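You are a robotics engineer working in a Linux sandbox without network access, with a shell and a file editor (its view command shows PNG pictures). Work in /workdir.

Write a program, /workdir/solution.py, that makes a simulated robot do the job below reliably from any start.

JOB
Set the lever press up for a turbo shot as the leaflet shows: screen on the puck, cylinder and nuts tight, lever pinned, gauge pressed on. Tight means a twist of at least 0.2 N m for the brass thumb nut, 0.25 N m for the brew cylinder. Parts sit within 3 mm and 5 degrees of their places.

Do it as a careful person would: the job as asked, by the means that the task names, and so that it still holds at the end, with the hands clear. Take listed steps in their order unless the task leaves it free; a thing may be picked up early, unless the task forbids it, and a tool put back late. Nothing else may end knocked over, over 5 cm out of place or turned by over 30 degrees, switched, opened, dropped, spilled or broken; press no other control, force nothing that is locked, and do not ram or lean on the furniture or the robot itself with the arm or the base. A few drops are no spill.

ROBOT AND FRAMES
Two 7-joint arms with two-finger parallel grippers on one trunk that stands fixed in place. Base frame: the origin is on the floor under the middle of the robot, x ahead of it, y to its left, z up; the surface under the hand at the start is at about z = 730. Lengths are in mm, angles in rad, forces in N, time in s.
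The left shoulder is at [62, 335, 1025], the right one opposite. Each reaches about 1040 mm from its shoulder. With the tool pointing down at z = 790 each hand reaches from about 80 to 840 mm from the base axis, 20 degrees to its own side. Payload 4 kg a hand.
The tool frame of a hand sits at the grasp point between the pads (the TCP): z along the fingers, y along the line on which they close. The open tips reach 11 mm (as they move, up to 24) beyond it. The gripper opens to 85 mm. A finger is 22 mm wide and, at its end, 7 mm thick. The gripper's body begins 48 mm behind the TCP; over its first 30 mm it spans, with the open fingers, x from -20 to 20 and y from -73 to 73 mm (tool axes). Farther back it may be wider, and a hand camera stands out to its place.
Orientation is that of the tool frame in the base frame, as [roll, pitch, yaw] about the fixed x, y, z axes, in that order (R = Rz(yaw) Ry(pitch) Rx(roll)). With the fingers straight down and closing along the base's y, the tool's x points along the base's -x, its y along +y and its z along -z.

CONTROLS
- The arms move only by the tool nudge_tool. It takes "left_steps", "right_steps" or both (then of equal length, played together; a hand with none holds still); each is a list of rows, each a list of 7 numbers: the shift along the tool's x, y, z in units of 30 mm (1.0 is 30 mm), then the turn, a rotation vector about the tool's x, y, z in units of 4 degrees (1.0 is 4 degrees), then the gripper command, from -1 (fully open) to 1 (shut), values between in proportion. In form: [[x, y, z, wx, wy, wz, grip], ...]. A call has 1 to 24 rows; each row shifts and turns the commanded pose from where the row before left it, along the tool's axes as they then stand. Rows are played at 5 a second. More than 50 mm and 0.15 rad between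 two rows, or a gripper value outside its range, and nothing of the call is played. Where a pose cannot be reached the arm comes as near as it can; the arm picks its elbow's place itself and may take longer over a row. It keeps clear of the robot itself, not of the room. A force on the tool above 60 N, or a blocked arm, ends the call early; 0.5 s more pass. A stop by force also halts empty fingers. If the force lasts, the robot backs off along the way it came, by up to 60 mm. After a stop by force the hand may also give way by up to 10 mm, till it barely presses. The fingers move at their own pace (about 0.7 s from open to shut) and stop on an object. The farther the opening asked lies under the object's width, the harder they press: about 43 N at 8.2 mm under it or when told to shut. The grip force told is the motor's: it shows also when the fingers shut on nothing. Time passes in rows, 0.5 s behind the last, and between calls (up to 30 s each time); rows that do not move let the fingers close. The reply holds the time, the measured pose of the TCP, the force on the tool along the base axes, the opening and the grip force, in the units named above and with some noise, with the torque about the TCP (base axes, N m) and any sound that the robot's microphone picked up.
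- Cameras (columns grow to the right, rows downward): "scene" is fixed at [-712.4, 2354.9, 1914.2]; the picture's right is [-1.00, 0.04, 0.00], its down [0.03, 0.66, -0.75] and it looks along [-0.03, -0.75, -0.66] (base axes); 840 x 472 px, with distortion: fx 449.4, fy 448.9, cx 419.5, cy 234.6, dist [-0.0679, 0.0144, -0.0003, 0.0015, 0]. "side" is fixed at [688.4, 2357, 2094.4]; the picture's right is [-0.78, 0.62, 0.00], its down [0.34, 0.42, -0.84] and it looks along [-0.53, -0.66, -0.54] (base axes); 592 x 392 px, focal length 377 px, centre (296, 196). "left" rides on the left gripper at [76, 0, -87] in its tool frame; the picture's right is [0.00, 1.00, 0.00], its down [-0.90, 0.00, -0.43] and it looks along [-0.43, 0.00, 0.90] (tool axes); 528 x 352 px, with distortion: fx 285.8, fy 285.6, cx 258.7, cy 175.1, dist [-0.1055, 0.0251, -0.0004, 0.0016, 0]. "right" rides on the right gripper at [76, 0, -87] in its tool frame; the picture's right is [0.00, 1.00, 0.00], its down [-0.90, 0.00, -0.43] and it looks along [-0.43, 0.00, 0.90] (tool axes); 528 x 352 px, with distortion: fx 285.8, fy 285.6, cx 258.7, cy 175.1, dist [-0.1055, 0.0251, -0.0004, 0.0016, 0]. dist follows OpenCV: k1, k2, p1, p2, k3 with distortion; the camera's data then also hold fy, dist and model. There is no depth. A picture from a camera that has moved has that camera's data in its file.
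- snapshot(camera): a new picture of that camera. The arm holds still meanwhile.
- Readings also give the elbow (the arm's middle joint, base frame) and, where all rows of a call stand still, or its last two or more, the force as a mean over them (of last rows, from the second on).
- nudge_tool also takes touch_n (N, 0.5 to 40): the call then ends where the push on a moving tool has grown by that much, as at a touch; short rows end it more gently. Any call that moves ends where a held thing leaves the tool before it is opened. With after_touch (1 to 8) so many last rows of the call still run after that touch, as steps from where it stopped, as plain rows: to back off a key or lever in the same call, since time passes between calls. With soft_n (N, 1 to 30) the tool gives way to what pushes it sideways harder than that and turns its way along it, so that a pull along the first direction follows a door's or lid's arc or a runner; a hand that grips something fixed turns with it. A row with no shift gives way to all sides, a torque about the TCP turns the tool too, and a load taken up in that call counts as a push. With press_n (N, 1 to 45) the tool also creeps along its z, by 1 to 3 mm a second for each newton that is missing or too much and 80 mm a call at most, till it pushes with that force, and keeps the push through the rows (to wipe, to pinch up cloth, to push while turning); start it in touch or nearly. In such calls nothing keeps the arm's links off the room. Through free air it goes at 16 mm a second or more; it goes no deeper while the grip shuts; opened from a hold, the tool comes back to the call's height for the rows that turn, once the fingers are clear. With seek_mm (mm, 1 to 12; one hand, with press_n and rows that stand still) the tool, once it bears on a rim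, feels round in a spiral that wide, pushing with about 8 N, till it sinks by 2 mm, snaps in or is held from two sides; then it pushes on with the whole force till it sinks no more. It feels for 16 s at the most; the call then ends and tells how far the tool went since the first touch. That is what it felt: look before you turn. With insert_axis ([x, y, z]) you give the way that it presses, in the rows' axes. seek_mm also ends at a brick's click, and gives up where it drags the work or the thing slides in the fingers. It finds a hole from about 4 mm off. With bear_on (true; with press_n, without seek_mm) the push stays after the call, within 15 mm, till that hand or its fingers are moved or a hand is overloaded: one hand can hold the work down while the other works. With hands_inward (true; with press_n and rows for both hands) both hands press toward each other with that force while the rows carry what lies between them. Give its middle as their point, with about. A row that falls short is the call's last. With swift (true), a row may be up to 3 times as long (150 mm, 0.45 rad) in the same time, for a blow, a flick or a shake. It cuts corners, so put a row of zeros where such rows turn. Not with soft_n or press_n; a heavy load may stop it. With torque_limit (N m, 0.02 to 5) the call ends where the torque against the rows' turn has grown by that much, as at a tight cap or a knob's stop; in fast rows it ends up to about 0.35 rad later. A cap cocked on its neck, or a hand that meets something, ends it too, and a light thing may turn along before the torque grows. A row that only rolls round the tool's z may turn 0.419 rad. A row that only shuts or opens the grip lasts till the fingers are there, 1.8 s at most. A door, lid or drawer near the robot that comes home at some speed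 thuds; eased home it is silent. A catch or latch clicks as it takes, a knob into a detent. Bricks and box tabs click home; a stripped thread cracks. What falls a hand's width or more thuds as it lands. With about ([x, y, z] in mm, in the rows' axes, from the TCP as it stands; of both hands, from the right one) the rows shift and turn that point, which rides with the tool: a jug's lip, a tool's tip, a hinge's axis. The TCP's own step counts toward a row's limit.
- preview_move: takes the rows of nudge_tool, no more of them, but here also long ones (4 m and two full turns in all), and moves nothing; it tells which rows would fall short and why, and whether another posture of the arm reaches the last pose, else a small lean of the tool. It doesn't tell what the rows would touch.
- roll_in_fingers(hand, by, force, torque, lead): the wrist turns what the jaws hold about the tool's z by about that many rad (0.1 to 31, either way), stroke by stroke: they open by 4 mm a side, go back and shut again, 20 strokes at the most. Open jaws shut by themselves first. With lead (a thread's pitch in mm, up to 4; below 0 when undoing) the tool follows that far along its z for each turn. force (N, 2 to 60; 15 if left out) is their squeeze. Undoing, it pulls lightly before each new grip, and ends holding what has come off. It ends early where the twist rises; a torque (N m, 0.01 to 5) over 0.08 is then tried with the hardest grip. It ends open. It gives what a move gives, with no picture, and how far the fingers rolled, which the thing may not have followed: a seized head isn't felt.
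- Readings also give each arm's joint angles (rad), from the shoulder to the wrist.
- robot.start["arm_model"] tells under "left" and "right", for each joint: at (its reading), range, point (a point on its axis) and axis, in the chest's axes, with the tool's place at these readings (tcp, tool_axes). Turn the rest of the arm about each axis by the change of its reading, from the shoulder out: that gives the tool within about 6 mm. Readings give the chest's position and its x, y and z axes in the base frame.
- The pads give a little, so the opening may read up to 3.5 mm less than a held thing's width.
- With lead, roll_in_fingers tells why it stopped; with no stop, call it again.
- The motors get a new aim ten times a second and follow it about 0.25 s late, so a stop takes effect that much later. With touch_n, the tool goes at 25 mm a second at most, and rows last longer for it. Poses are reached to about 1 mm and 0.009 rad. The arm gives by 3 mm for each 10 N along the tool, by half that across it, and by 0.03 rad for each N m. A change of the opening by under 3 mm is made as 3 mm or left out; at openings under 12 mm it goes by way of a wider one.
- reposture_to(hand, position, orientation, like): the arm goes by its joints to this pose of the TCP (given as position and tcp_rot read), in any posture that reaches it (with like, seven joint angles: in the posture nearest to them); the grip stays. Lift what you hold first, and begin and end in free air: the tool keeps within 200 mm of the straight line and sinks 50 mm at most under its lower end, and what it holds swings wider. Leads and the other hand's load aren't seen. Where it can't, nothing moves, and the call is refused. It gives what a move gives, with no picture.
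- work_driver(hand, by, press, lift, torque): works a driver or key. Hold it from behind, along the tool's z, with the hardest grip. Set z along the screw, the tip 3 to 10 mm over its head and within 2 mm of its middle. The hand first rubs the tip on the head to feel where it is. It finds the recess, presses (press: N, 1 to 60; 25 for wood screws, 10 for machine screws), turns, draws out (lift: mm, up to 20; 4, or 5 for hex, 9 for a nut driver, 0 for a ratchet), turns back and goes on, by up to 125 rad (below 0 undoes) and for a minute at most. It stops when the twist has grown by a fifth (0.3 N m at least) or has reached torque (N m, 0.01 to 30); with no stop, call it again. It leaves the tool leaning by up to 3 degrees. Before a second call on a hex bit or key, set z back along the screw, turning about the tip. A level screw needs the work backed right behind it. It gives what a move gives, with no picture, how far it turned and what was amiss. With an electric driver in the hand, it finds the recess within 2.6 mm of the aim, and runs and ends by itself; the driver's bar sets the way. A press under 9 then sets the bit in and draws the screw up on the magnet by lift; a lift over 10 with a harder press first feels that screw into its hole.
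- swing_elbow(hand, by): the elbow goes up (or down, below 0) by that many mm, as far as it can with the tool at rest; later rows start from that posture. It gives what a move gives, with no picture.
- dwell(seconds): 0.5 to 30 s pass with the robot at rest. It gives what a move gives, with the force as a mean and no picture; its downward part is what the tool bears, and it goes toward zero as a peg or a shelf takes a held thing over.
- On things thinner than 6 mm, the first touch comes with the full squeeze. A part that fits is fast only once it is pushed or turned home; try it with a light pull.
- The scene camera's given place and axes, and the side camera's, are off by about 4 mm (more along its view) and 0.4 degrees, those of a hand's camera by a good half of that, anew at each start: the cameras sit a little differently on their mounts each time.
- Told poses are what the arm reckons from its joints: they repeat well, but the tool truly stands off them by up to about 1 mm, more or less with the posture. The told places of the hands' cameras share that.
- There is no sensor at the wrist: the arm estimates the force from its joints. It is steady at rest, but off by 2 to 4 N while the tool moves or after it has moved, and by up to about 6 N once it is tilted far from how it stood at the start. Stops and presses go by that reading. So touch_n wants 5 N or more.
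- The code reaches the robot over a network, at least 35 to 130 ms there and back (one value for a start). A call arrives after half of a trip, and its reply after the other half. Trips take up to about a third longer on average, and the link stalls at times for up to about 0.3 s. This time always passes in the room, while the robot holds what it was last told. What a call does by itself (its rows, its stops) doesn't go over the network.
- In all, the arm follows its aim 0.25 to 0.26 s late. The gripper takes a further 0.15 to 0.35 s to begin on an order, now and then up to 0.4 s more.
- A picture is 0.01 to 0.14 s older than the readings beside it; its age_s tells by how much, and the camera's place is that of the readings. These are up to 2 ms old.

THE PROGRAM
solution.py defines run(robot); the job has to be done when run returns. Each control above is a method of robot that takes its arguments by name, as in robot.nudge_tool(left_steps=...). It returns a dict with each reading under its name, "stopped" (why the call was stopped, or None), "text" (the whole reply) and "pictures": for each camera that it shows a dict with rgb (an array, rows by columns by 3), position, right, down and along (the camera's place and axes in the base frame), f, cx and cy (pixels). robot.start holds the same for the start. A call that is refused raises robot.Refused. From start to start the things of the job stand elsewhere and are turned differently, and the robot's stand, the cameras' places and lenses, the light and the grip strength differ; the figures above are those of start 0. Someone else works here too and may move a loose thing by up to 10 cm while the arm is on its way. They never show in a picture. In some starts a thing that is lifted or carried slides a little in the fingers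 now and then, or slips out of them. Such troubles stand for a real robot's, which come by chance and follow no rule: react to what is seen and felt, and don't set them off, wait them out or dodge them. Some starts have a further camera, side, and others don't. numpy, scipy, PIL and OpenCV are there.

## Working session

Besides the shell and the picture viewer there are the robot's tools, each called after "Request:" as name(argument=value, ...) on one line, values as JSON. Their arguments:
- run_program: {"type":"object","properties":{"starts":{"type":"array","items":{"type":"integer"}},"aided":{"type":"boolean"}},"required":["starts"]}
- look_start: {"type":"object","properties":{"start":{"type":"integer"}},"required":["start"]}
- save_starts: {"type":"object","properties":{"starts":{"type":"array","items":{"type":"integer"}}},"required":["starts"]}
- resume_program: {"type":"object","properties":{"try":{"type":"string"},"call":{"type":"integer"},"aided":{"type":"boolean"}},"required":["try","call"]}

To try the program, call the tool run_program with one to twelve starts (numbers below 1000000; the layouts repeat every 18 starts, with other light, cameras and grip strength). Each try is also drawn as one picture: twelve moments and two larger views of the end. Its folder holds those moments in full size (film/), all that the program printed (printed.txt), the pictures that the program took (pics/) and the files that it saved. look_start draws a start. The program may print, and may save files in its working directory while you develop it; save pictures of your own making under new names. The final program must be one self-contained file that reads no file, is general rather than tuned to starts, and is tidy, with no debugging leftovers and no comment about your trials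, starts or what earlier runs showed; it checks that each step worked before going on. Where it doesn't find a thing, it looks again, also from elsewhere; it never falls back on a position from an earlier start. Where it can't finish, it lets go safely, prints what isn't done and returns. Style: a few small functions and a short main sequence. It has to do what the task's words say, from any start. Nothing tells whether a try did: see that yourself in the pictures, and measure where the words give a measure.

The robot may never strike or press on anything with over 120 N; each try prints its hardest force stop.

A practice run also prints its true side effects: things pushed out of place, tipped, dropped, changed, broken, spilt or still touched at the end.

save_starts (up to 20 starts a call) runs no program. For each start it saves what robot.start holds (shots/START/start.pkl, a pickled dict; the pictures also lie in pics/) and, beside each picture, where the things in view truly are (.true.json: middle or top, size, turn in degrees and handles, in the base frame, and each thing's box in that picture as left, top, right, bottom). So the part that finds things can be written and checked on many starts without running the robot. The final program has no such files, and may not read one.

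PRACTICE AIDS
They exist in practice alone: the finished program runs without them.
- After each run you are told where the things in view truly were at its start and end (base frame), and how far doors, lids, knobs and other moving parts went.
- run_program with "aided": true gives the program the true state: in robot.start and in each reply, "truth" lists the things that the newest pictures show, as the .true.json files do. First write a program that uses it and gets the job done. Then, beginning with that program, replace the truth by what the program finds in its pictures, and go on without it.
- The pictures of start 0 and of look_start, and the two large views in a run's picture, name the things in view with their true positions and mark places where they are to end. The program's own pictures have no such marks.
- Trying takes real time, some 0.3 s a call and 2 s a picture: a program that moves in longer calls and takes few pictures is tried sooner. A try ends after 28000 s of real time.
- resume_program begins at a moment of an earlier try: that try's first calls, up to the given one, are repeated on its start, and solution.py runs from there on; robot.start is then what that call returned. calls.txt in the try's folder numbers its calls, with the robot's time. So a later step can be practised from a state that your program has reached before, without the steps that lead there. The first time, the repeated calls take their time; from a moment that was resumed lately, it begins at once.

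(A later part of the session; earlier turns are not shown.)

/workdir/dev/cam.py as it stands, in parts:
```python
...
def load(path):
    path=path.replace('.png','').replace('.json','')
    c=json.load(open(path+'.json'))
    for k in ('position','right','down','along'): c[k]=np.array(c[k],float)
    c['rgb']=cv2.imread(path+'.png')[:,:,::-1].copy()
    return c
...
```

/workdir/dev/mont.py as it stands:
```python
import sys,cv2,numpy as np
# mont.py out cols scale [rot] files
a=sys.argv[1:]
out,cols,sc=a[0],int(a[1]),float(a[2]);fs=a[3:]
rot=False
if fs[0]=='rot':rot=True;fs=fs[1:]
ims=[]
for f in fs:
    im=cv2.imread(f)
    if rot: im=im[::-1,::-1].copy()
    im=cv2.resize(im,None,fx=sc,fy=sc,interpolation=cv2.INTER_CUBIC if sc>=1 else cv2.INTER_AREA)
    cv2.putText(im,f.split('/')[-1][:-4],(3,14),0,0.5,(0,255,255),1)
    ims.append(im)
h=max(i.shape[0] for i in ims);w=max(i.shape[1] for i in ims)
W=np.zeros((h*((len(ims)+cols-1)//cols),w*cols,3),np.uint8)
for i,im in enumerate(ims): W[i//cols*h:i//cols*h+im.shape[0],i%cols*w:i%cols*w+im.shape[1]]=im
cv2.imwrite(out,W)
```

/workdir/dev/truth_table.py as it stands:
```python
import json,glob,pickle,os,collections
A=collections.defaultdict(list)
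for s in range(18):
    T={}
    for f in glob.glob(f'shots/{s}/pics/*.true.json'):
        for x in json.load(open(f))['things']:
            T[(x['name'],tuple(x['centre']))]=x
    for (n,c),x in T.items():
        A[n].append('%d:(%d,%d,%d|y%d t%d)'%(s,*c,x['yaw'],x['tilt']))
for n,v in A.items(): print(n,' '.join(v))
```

View /workdir/start0/pics/000_right.png

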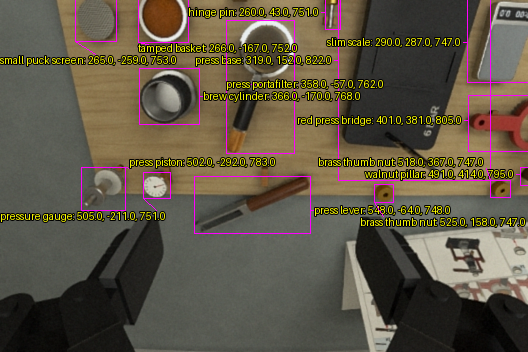

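View /workdir/start0/pics/000_scene.png

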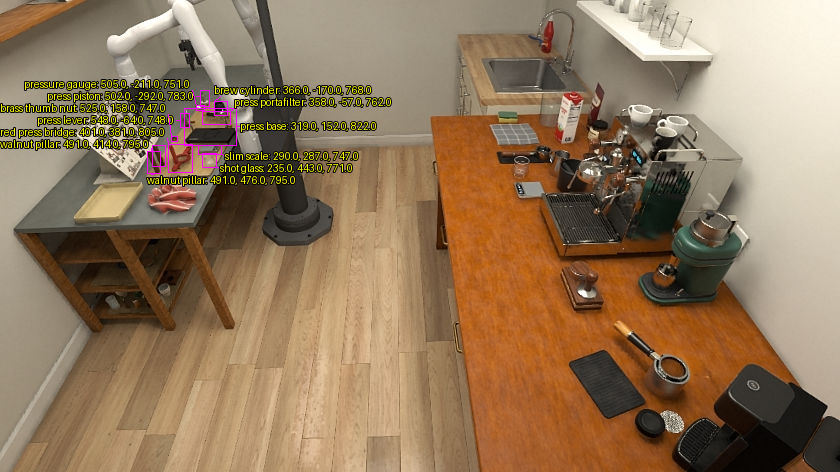

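```bash
cd /workdir; python3 dev/truth_table.py; ls runs runs/*/pics | head -120; python3 -c "
import json
print(json.dumps(json.load(open('shots/0/pics/000_right.true.json')))[:1500])"
```

```text
press base 0:(319,152,822|y176 t0) 1:(462,5,822|y-90 t0) 2:(450,-52,822|y-88 t0) 3:(462,-79,822|y-91 t0) 4:(409,3,822|y-90 t0) 5:(504,-52,822|y-89 t0) 6:(442,-2,822|y-88 t0) 7:(509,7,822|y-91 t0) 8:(411,6,822|y-89 t0) 9:(545,57,822|y-88 t0) 10:(506,60,822|y17 t0) 11:(462,5,822|y-90 t0) 12:(453,29,822|y-92 t0) 13:(412,105,822|y-90 t0) 14:(520,-91,822|y-91 t0) 15:(459,-35,822|y94 t0) 16:(600,2,822|y-91 t0) 17:(413,-92,822|y-91 t0)
slim scale 0:(290,287,747|y-90 t0) 1:(365,190,747|y-90 t0) 2:(347,130,747|y-88 t0) 3:(303,53,747|y-15 t0) 4:(267,175,747|y-64 t0) 5:(404,131,747|y-89 t0) 6:(302,142,747|y175 t0) 7:(654,25,747|y-172 t0) 8:(312,190,747|y-89 t0) 9:(414,235,747|y-65 t0) 10:(362,219,747|y-89 t0) 11:(365,190,747|y-90 t0) 12:(363,217,747|y-92 t0) 13:(315,290,747|y-90 t0) 14:(395,0,747|y-160 t0) 15:(365,140,747|y-90 t0) 16:(447,107,747|y17 t0) 17:(276,-29,747|y-30 t0)
shot glass 0:(235,443,771|y159 t0) 1:(314,276,771|y57 t0) 2:(341,320,771|y-178 t0) 3:(328,241,771|y13 t0) 4:(263,377,771|y82 t0) 5:(366,330,771|y-131 t0) 6:(312,374,771|y129 t0) 7:(354,241,771|y2 t0) 8:(298,332,771|y-111 t0) 9:(448,363,771|y149 t0) 10:(316,299,771|y-144 t0) 11:(344,384,771|y66 t0) 12:(302,378,771|y78 t0) 13:(283,405,771|y134 t0) 14:(443,206,771|y-57 t0) 15:(349,299,771|y-9 t0) 16:(450,293,771|y179 t0) 17:(335,234,771|y-43 t0)
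walnut pillar 0:(491,476,795|y-90 t0) 0:(491,414,795|y-90 t0) 1:(565,380,795|y-90 t0) 1:(565,318,795|y-90 t0) 2:(541,326,795|y-88 t0) 2:(543,264,795|y-88 t0) 3:(569,295,795|y-91 t0) 3:(569,233,795|y-91 t0) 4:(512,378,795|y-90 t0) 4:(512,316,795|y-90 t0) 5:(601,324,795|y-89 t0) 5:(602,262,795|y-89 t0) 6:(530,377,795|y-88 t0) 6:(532,315,795|y-88 t0) 7:(617,380,795|y-91 t0) 7:(616,318,795|y-91 t0) 8:(510,382,795|y-89 t0) 8:(511,320,795|y-89 t0) 9:(635,436,795|y-88 t0) 9:(637,374,795|y-88 t0) 10:(559,412,795|y-89 t0) 10:(560,350,795|y-89 t0) 11:(565,380,795|y-90 t0) 11:(565,318,795|y-90 t0) 12:(570,400,795|y-92 t0) 12:(567,338,795|y-92 t0) 13:(515,480,795|y-90 t0) 13:(515,418,795|y-90 t0) 14:(632,281,795|y-91 t0) 14:(631,219,795|y-91 t0) 15:(565,330,795|y-90 t0) 15:(565,268,795|y-90 t0) 16:(708,376,795|y-91 t0) 16:(707,314,795|y-91 t0) 17:(524,281,795|y-91 t0) 17:(523,219,795|y-91 t0)
red press bridge 0:(401,381,805|y-90 t0) 1:(475,285,805|y-90 t0) 2:(454,228,805|y-88 t0) 3:(440,212,801|y83 t7) 4:(393,320,803|y97 t10) 5:(513,228,805|y-89 t0) 6:(444,278,805|y-88 t0) 7:(506,321,803|y75 t3) 8:(421,286,805|y-89 t0) 9:(549,338,805|y-88 t0) 10:(471,316,805|y-89 t0) 11:(475,285,805|y-90 t0) 12:(476,308,805|y-92 t0) 13:(425,385,805|y-90 t0) 14:(540,188,805|y-91 t0) 15:(475,235,805|y-90 t0) 16:(617,282,805|y-91 t0) 17:(432,188,805|y-91 t0)
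press portafilter 0:(358,-57,762|y70 t0) 1:(388,-170,762|y-90 t0) 2:(381,-230,762|y-88 t0) 3:(386,-253,762|y-91 t0) 4:(334,-172,762|y-90 t0) 5:(432,-229,762|y-89 t0) 6:(375,-180,762|y-88 t0) 7:(432,-167,762|y-91 t0) 8:(339,-170,762|y-89 t0) 9:(478,-120,762|y-88 t0) 10:(390,-140,762|y-89 t0) 11:(388,-170,762|y-90 t0) 12:(372,-144,762|y-92 t0) 13:(338,-70,762|y-90 t0) 14:(442,-265,762|y-91 t0) 15:(388,-220,762|y-90 t0) 16:(524,-172,762|y-91 t0) 17:(335,-265,762|y-91 t0)
tamped basket 0:(266,-167,752|y-90 t0) 1:(345,-265,752|y-90 t0) 2:(302,-344,752|y-172 t0) 3:(342,-348,752|y-91 t0) 4:(291,-267,752|y-90 t0) 5:(391,-324,752|y-89 t0) 6:(326,-286,752|y-124 t0) 7:(371,-260,752|y-169 t0) 8:(297,-265,752|y-89 t0) 9:(414,-231,752|y172 t0) 10:(334,-232,752|y148 t0) 11:(316,-270,752|y19 t0) 12:(287,-245,752|y-152 t0) 13:(295,-165,752|y-90 t0) 14:(369,-355,752|y-79 t0) 15:(345,-315,752|y-90 t0) 16:(480,-266,752|y-91 t0) 17:(290,-359,752|y-91 t0)
small puck screen 0:(265,-259,753|y-90 t0) 1:(345,-357,753|y-90 t0) 2:(344,-418,753|y-88 t0) 3:(341,-440,753|y-91 t0) 4:(291,-359,753|y-90 t0) 5:(392,-416,753|y-89 t0) 6:(340,-369,753|y-88 t0) 7:(386,-353,753|y-91 t0) 8:(297,-357,753|y-89 t0) 9:(441,-308,753|y-88 t0) 10:(350,-328,753|y-89 t0) 11:(345,-357,753|y-90 t0) 12:(322,-329,753|y-92 t0) 13:(295,-257,753|y-90 t0) 14:(395,-451,753|y-91 t0) 15:(345,-407,753|y-90 t0) 16:(479,-358,753|y-91 t0) 17:(288,-451,753|y-91 t0)
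press piston 0:(502,-292,783|y133 t0) 1:(352,-439,777|y70 t18) 2:(480,-552,748|y-93 t98) 3:(467,-451,783|y105 t0) 4:(456,-441,777|y179 t19) 5:(523,-458,783|y-131 t0) 6:(481,-362,783|y153 t0) 7:(475,-491,748|y-167 t98) 8:(546,-396,783|y171 t0) 9:(520,-347,783|y172 t0) 10:(478,-337,783|y130 t0) 11:(482,-409,783|y76 t0) 12:(403,-364,783|y-66 t0) 13:(427,-288,783|y-140 t0) 14:(497,-504,783|y143 t0) 15:(485,-452,783|y-141 t0) 16:(570,-411,783|y99 t0) 17:(388,-459,783|y-91 t0)
press lever 0:(548,-64,748|y119 t11) 1:(572,-209,759|y-90 t0) 2:(566,-263,759|y-88 t0) 3:(641,-312,742|y-76 t150) 4:(551,-213,753|y-68 t19) 5:(617,-265,759|y-89 t0) 6:(561,-212,759|y-88 t0) 7:(615,-209,759|y-91 t0) 8:(555,-203,751|y-114 t6) 9:(712,-122,741|y-88 t158) 10:(575,-177,759|y-89 t0) 11:(572,-209,759|y-90 t0) 12:(555,-190,759|y-92 t0) 13:(576,-53,751|y-178 t0) 14:(695,-373,747|y176 t6) 15:(572,-259,759|y-90 t0) 16:(733,-235,751|y156 t0) 17:(518,-308,759|y-91 t0)
hinge pin 0:(260,43,751|y-90 t0) 1:(295,43,748|y-21 t0) 2:(336,40,748|y109 t0) 3:(336,-74,748|y-52 t0) 4:(550,-84,748|y-88 t0) 6:(602,63,738|y23 t67) 7:(361,57,748|y59 t0) 8:(296,126,748|y-151 t0) 9:(443,137,748|y33 t0) 10:(323,86,748|y-16 t0) 11:(600,42,748|y-132 t0) 12:(562,0,748|y6 t0) 13:(295,193,748|y-85 t0) 14:(698,-143,738|y-176 t149) 15:(344,63,748|y92 t0) 16:(433,-64,748|y47 t67)
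brass thumb nut 0:(518,367,747|y72 t0) 0:(525,158,747|y-66 t0) 1:(491,432,744|y-145 t36) 1:(585,9,747|y-103 t0) 2:(583,214,747|y-148 t0) 2:(335,-139,747|y36 t0) 3:(541,145,747|y44 t0) 3:(572,67,747|y118 t0) 4:(527,432,743|y85 t28) 4:(555,-30,747|y79 t0) 5:(654,322,744|y159 t33) 5:(617,94,747|y-101 t0) 6:(593,218,742|y10 t25) 6:(555,161,747|y-144 t0) 7:(405,364,747|y67 t0) 7:(549,166,747|y150 t0) 8:(517,261,747|y-129 t0) 8:(541,118,747|y157 t0) 9:(450,439,747|y80 t0) 9:(382,141,747|y-115 t0) 10:(559,453,747|y-15 t0) 10:(567,220,747|y-89 t0) 11:(617,401,744|y38 t37) 11:(340,97,747|y-113 t0) 12:(347,285,747|y169 t0) 12:(613,83,743|y161 t28) 13:(347,506,747|y165 t0) 13:(225,249,742|y-78 t22) 14:(557,336,743|y143 t30) 14:(630,42,747|y-30 t0) 15:(596,-46,747|y-170 t0) 16:(510,401,747|y-176 t0) 16:(500,-28,747|y10 t0) 17:(338,114,747|y-30 t0) 17:(557,-7,747|y-170 t0)
brew cylinder 0:(366,-170,768|y-90 t0) 1:(503,-289,768|y-176 t0) 2:(441,-325,768|y-88 t0) 3:(464,-353,768|y-99 t0) 4:(391,-269,768|y-90 t0) 5:(542,-334,768|y-46 t0) 6:(467,-258,768|y-87 t0) 7:(556,-263,768|y-179 t0) 8:(400,-283,768|y-14 t0) 9:(538,-215,768|y-88 t0) 10:(502,-245,768|y134 t0) 11:(497,-271,768|y-134 t0) 12:(426,-243,768|y-92 t0) 13:(458,-167,768|y9 t0) 14:(497,-363,768|y-91 t0) 15:(445,-317,768|y-90 t0) 16:(580,-270,768|y-91 t0) 17:(390,-363,768|y-91 t0)
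pressure gauge 0:(505,-211,751|y-115 t0) 1:(548,-425,746|y-170 t48) 2:(498,-399,751|y156 t0) 3:(528,-490,751|y-4 t0) 4:(506,-369,751|y-90 t0) 5:(656,-447,751|y52 t0) 6:(585,-398,751|y-123 t0) 7:(574,-409,751|y162 t0) 8:(460,-412,751|y141 t0) 9:(661,-370,742|y86 t5) 10:(612,-328,751|y135 t0) 11:(595,-361,751|y89 t0) 12:(501,-359,751|y0 t0) 13:(557,-178,751|y139 t0) 14:(596,-493,751|y-174 t0) 15:(569,-451,751|y73 t0) 16:(665,-326,751|y27 t0) 17:(324,-522,742|y-157 t5)
press parts board 5:(492,-53,746|y-89 t0) 15:(450,-45,746|y-90 t0) 17:(401,-92,746|y-91 t0)
runs:
002_start0
003_start0
004_start2
005_start2
006_start2
007_start2

runs/002_start0/pics:
000_left.json
000_left.png
000_right.json
000_right.png
000_scene.json
000_scene.png
000_side.json
000_side.png
002_left.json
002_left.png

runs/003_start0/pics:
000_left.json
000_left.png
000_right.json
000_right.png
000_scene.json
000_scene.png
000_side.json
000_side.png
002_left.json
002_left.png
004_left.json
004_left.png
006_left.json
006_left.png
009_left.json
009_left.png

runs/004_start2/pics:
000_left.json
000_left.png
000_right.json
000_right.png
000_scene.json
000_scene.png
000_side.json
000_side.png
005_left.json
005_left.png
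009_left.json
009_left.png
014_left.json
014_left.png
019_left.json
019_left.png
024_left.json
024_left.png
028_left.json
028_left.png
033_left.json
033_left.png
038_left.json
038_left.png
043_left.json
043_left.png
048_left.json
048_left.png
053_left.json
053_left.png
058_left.json
058_left.png
063_left.json
063_left.png
067_left.json
067_left.png
074_right.json
074_right.png
078_right.json
078_right.png
084_right.json
084_right.png
088_right.json
088_right.png
093_right.json
093_right.png
098_right.json
098_right.png
103_right.json
103_right.png
108_right.json
108_right.png
112_right.json
112_right.png
117_right.json
117_right.png
122_right.json
122_right.png
127_right.json
127_right.png

runs/005_start2/pics:
000_left.json
000_left.png
000_right.json
000_right.png
000_scene.json
000_scene.png
000_side.json
000_side.png

runs/006_start2/pics:
000_left.json
000_left.png
000_right.json
000_right.png
000_scene.json
000_scene.png
000_side.json
000_side.png
068_left.json
{"time_s": 0.0, "things": [{"name": "press base", "centre": [319.0, 152.0, 822.0], "size": [240.0, 140.0, 163.0], "yaw": 176.0, "tilt": 0, "foot_top_z": [740.0, 903.0], "box": [338, -16, 490, 180]}, {"name": "slim scale", "centre": [290.0, 287.0, 747.0], "size": [58.0, 100.0, 15.0], "yaw": -90.0, "tilt": 0, "foot_top_z": [740.0, 755.0], "box": [467, -1, 534, 82]}, {"name": "shot glass", "centre": [235.0, 443.0, 771.0], "size": [54.0, 54.0, 62.0], "yaw": 159.0, "tilt": 0, "foot_top_z": [740.0, 802.0]}, {"name": "walnut pillar", "centre": [491.0, 476.0, 795.0], "size": [21.0, 21.0, 110.0], "yaw": -90.0, "tilt": 0, "foot_top_z": [740.0, 850.0]}, {"name": "walnut pillar", "centre": [491.0, 414.0, 795.0], "size": [21.0, 21.0, 110.0], "yaw": -90.0, "tilt": 0, "foot_top_z": [740.0, 850.0], "box": [520, 167, 535, 185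]}, {"name": "red press bridge", "centre": [401.0, 381.0, 805.0], "size": [223.0, 85.0, 113.0], "yaw": -90.0, "tilt": 0, "foot_top_z": [748.0, 861.0], "box": [468, 95, 535, 151]}, {"name": "press portafilter", "centre": [358.0, -57.0, 762.0], "size": [68.0, 176.0, 44.0], "yaw": 70.0, "tilt": 0, "foot_top_z": [740.0, 784.0], "box": [226, 20, 294, 153]}, {"name": "tamped basket", "centre": [266.0, -167.0, 752.0], "size": [59.0, 59.0, 24.0], "yaw": -90.0, "tilt": 0, "foot_top_z": [740.0, 763.0], "box": [138, -12, 188, 42]}, {"name": "small puck screen", "centre": [265.0, -259.0, 753.0], "size": [49.0, 49.0, 2.0], "yaw": -90.0, "tilt": 0, "foot_top_z": [752.0, 754.0], "box": 
```

```bash
cd /workdir; python3 dev/mont.py v/a.png 4 0.75 rot runs/004_start2/pics/0{05,09,14,19,24,28,33,38,43,48,53,58}_left.png; python3 dev/mont.py v/b.png 4 0.75 rot runs/004_start2/pics/0{63,67}_left.png runs/004_start2/pics/{074,078,084,088,093,098,103,108,112,117}_right.png; ls runs/003_start0 runs/002_start0 runs/006_start2/pics runs/007_start2/pics
```

```text
runs/002_start0:
calls.txt
film
film.png
pics
printed.txt
solution.py

runs/003_start0:
calls.txt
film
film.png
pics
printed.txt
solution.py

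runs/006_start2/pics:
000_left.json
000_left.png
000_right.json
000_right.png
000_scene.json
000_scene.png
000_side.json
000_side.png
068_left.json
068_left.png
071_left.json
071_left.png
075_left.json
075_left.png
080_left.json
080_left.png
085_left.json
085_left.png
088_left.json
088_left.png
091_left.json
091_left.png

runs/007_start2/pics:
000_left.json
000_left.png
000_right.json
000_right.png
000_scene.json
000_scene.png
000_side.json
000_side.png
010_left.json
010_left.png
016_left.json
016_left.png
023_left.json
023_left.png
030_left.json
030_left.png
037_left.json
037_left.png
043_left.json
043_left.png
049_left.json
049_left.png
055_left.json
055_left.png
061_left.json
061_left.png
069_left.json
069_left.png
074_left.json
074_left.png
081_left.json
081_left.png
087_left.json
087_left.png
093_left.json
093_left.png
099_left.json
099_left.png
105_left.json
105_left.png
119_left.json
119_left.png
123_left.json
123_left.png
124_right.json
124_right.png
141_left.json
141_left.png
144_left.json
144_left.png
145_right.json
145_right.png
163_left.json
163_left.png
166_left.json
166_left.png
167_right.json
167_right.png
184_left.json
184_left.png
187_left.json
187_left.png
188_right.json
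188_right.png
205_left.json
205_left.png
208_left.json
208_left.png
209_right.json
209_right.png
226_left.json
226_left.png
229_left.json
229_left.png
230_right.json
230_right.png
247_left.json
247_left.png
250_left.json
250_left.png
251_right.json
251_right.png
267_left.json
267_left.png
270_left.json
270_left.png
271_right.json
271_right.png
288_left.json
288_left.png
291_left.json
291_left.png
292_right.json
292_right.png
```

View /workdir/v/a.png

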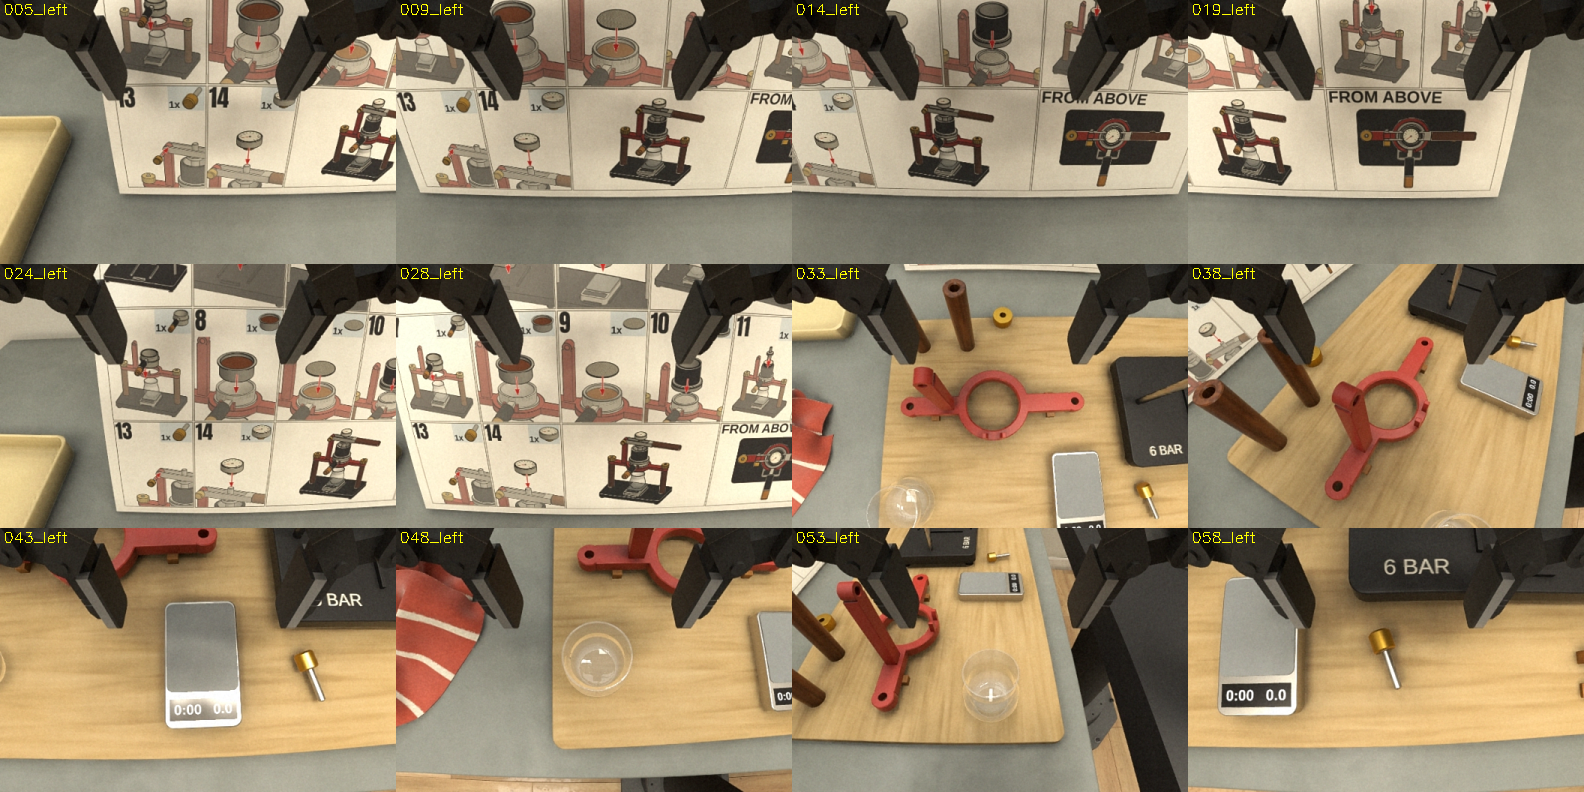

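View /workdir/v/b.png

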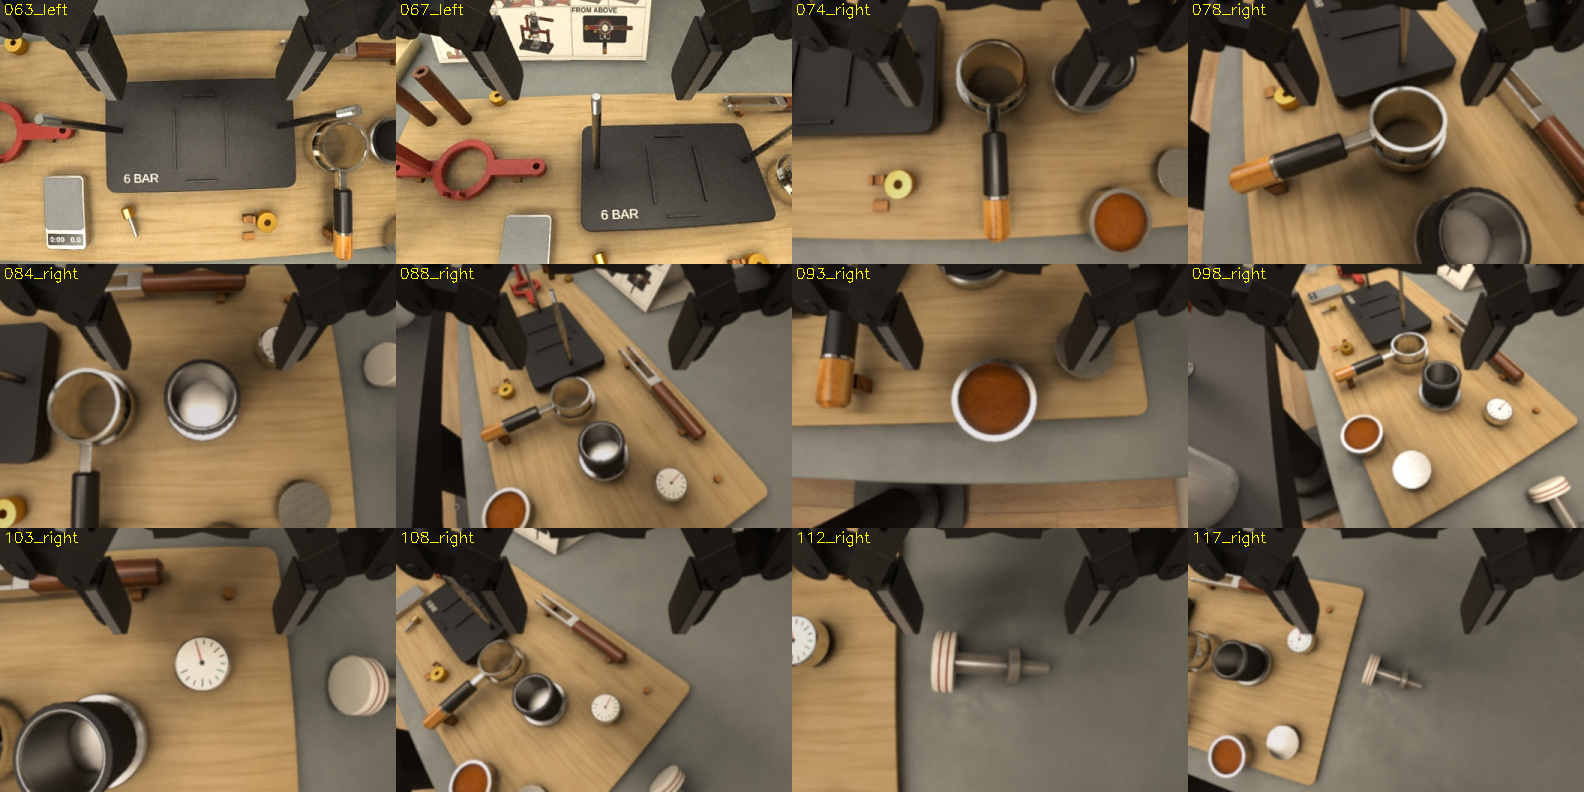

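Request:
save_starts(starts=[35,53,71,89,107,125,143,161])

```text
shots/35: start.pkl, pics/000_scene.true.json, pics/000_right.true.json, pics/000_left.true.json, pics/000_side.true.json
shots/53: start.pkl, pics/000_scene.true.json, pics/000_right.true.json, pics/000_left.true.json, pics/000_side.true.json
shots/71: start.pkl, pics/000_scene.true.json, pics/000_right.true.json, pics/000_left.true.json, pics/000_side.true.json
shots/89: start.pkl, pics/000_scene.true.json, pics/000_right.true.json, pics/000_left.true.json, pics/000_side.true.json
shots/107: start.pkl, pics/000_scene.true.json, pics/000_right.true.json, pics/000_left.true.json, pics/000_side.true.json
shots/125: start.pkl, pics/000_scene.true.json, pics/000_right.true.json, pics/000_left.true.json, pics/000_side.true.json
shots/143: start.pkl, pics/000_scene.true.json, pics/000_right.true.json, pics/000_left.true.json, pics/000_side.true.json
shots/161: start.pkl, pics/000_scene.true.json, pics/000_right.true.json, pics/000_left.true.json, pics/000_side.true.json
```

```bash
cd /workdir; python3 -c "
import pickle,numpy as np,cv2,glob,os
np.set_printoptions(precision=2,suppress=True,linewidth=200)
for s in sorted(map(int,os.listdir('shots'))):
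    r=pickle.load(open(f'shots/{s}/start.pkl','rb'))
    o=[]
    for h in ('left','right'):
        g=cv2.cvtColor(r['pictures'][h]['rgb'],cv2.COLOR_RGB2GRAY).astype(np.float32)
        def m(sg):
            b=cv2.GaussianBlur(g,(0,0),sg);return np.percentile(np.hypot(cv2.Sobel(b,-1,1,0),cv2.Sobel(b,-1,0,1)),99.5)
        o.append(round(float(m(.5)/m(2)),2))
    print(s,o,r['left_position'],r['right_position'],r['chest position'],list(r['pictures']))
print(r['arm_model']['left']['range'],r['arm_model']['right']['range'])
"
```

```text
0 [1.76, 2.21] [486.5, 395.4, 1012.7] [373.0, -48.7, 1064.4] [0.1, 0.1, 1024.8] ['scene', 'right', 'left', 'side']
1 [2.29, 1.92] [511.5, 184.6, 1037.7] [469.1, -273.6, 1048.8] [-0.1, -0.1, 1024.7] ['scene', 'right', 'left', 'side']
2 [2.39, 1.76] [373.9, 43.2, 1042.8] [461.1, -287.8, 1022.0] [-0.1, -0.2, 1024.9] ['scene', 'right', 'left', 'side']
3 [2.17, 2.5] [454.5, 71.8, 1073.2] [455.5, -296.5, 1058.0] [-0.1, -0.2, 1024.7] ['scene', 'right', 'left', 'side']
4 [2.12, 2.1] [504.0, 203.2, 996.4] [424.3, -179.7, 1075.7] [0.1, -0.0, 1024.7] ['scene', 'right', 'left', 'side']
5 [2.27, 1.89] [521.1, 153.1, 997.4] [521.9, -348.3, 1017.5] [-0.1, -0.2, 1024.9] ['scene', 'right', 'left', 'side']
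6 [2.07, 2.36] [527.4, 130.2, 1032.0] [492.5, -230.0, 1030.6] [-0.2, -0.0, 1024.6] ['scene', 'right', 'left', 'side']
7 [2.55, 2.17] [437.3, 142.1, 1050.2] [473.6, -266.6, 1054.8] [-0.1, 0.1, 1024.8] ['scene', 'right', 'left', 'side']
8 [2.11, 1.77] [432.3, 156.2, 1074.9] [494.1, -226.5, 993.8] [0.1, 0.1, 1024.8] ['scene', 'right', 'left', 'side']
9 [2.46, 2.41] [422.6, 181.7, 1098.4] [503.2, -205.6, 1016.2] [0.0, -0.1, 1024.6] ['scene', 'right', 'left', 'side']
10 [2.4, 2.35] [503.8, 202.5, 1022.2] [416.8, -194.0, 1082.5] [-0.2, 0.1, 1024.8] ['scene', 'right', 'left', 'side']
11 [2.3, 2.45] [426.5, 172.9, 1082.3] [400.4, -226.1, 1094.9] [-0.1, 0.0, 1024.8] ['scene', 'right', 'left', 'side']
12 [2.06, 2.13] [430.0, 161.0, 1080.5] [428.0, -166.9, 1062.3] [-0.1, 0.2, 1024.8] ['scene', 'right', 'left', 'side']
13 [2.42, 1.92] [462.1, 366.9, 1048.8] [449.9, -98.6, 1036.5] [-0.1, 0.1, 1024.6] ['scene', 'right', 'left', 'side']
14 [1.81, 2.0] [442.7, 124.2, 1080.5] [459.4, -290.4, 1017.7] [-0.1, 0.2, 1024.7] ['scene', 'right', 'left', 'side']
15 [2.1, 2.18] [435.1, 146.7, 1064.2] [452.0, -302.4, 1069.4] [-0.1, -0.2, 1024.7] ['scene', 'right', 'left', 'side']
16 [2.16, 2.34] [521.6, 242.0, 1028.5] [398.3, -228.5, 1096.4] [-0.0, -0.1, 1024.7] ['scene', 'right', 'left', 'side']
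17 [1.89, 2.12] [375.3, 8.6, 995.5] [492.3, -440.1, 1019.6] [-0.1, 0.0, 1024.9] ['scene', 'right', 'left', 'side']
35 [2.49, 2.28] [374.7, 34.3, 1010.6] [406.0, -361.9, 1093.3] [-0.0, -0.1, 1024.8] ['scene', 'right', 'left', 'side']
53 [1.91, 1.91] [455.3, 61.6, 1021.5] [565.4, -491.0, 992.3] [0.2, -0.3, 1024.7] ['scene', 'right', 'left', 'side']
71 [2.29, 2.35] [543.1, 23.7, 1066.6] [427.8, -335.8, 1056.7] [-0.0, 0.2, 1024.8] ['scene', 'right', 'left', 'side']
89 [1.94, 2.2] [376.6, -1.0, 1018.4] [426.8, -459.2, 1096.7] [-0.0, -0.0, 1024.8] ['scene', 'right', 'left', 'side']
107 [2.24, 2.16] [374.8, 25.7, 1013.2] [458.4, -416.0, 1003.0] [-0.2, 0.1, 1024.8] ['scene', 'right', 'left', 'side']
125 [1.92, 2.15] [376.2, 3.5, 1028.9] [489.3, -392.2, 1060.1] [0.0, -0.1, 1024.7] ['scene', 'right', 'left', 'side']
143 [2.08, 2.03] [376.1, -12.7, 1058.3] [459.2, -471.1, 1051.2] [-0.1, 0.1, 1024.9] ['scene', 'right', 'left', 'side']
161 [1.9, 2.19] [375.4, 24.8, 1038.9] [506.8, -410.1, 1037.1] [-0.1, 0.1, 1024.8] ['scene', 'right', 'left', 'side']
[[-3.05433, 3.05433], [-2.19911, 2.19911], [-3.05433, 3.05433], [0.03491, 2.53073], [-3.05433, 3.05433], [-2.04204, 2.04204], [-3.05433, 3.05433]] [[-3.05433, 3.05433], [-2.19911, 2.19911], [-3.05433, 3.05433], [0.03491, 2.53073], [-3.05433, 3.05433], [-2.04204, 2.04204], [-3.05433, 3.05433]]
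```

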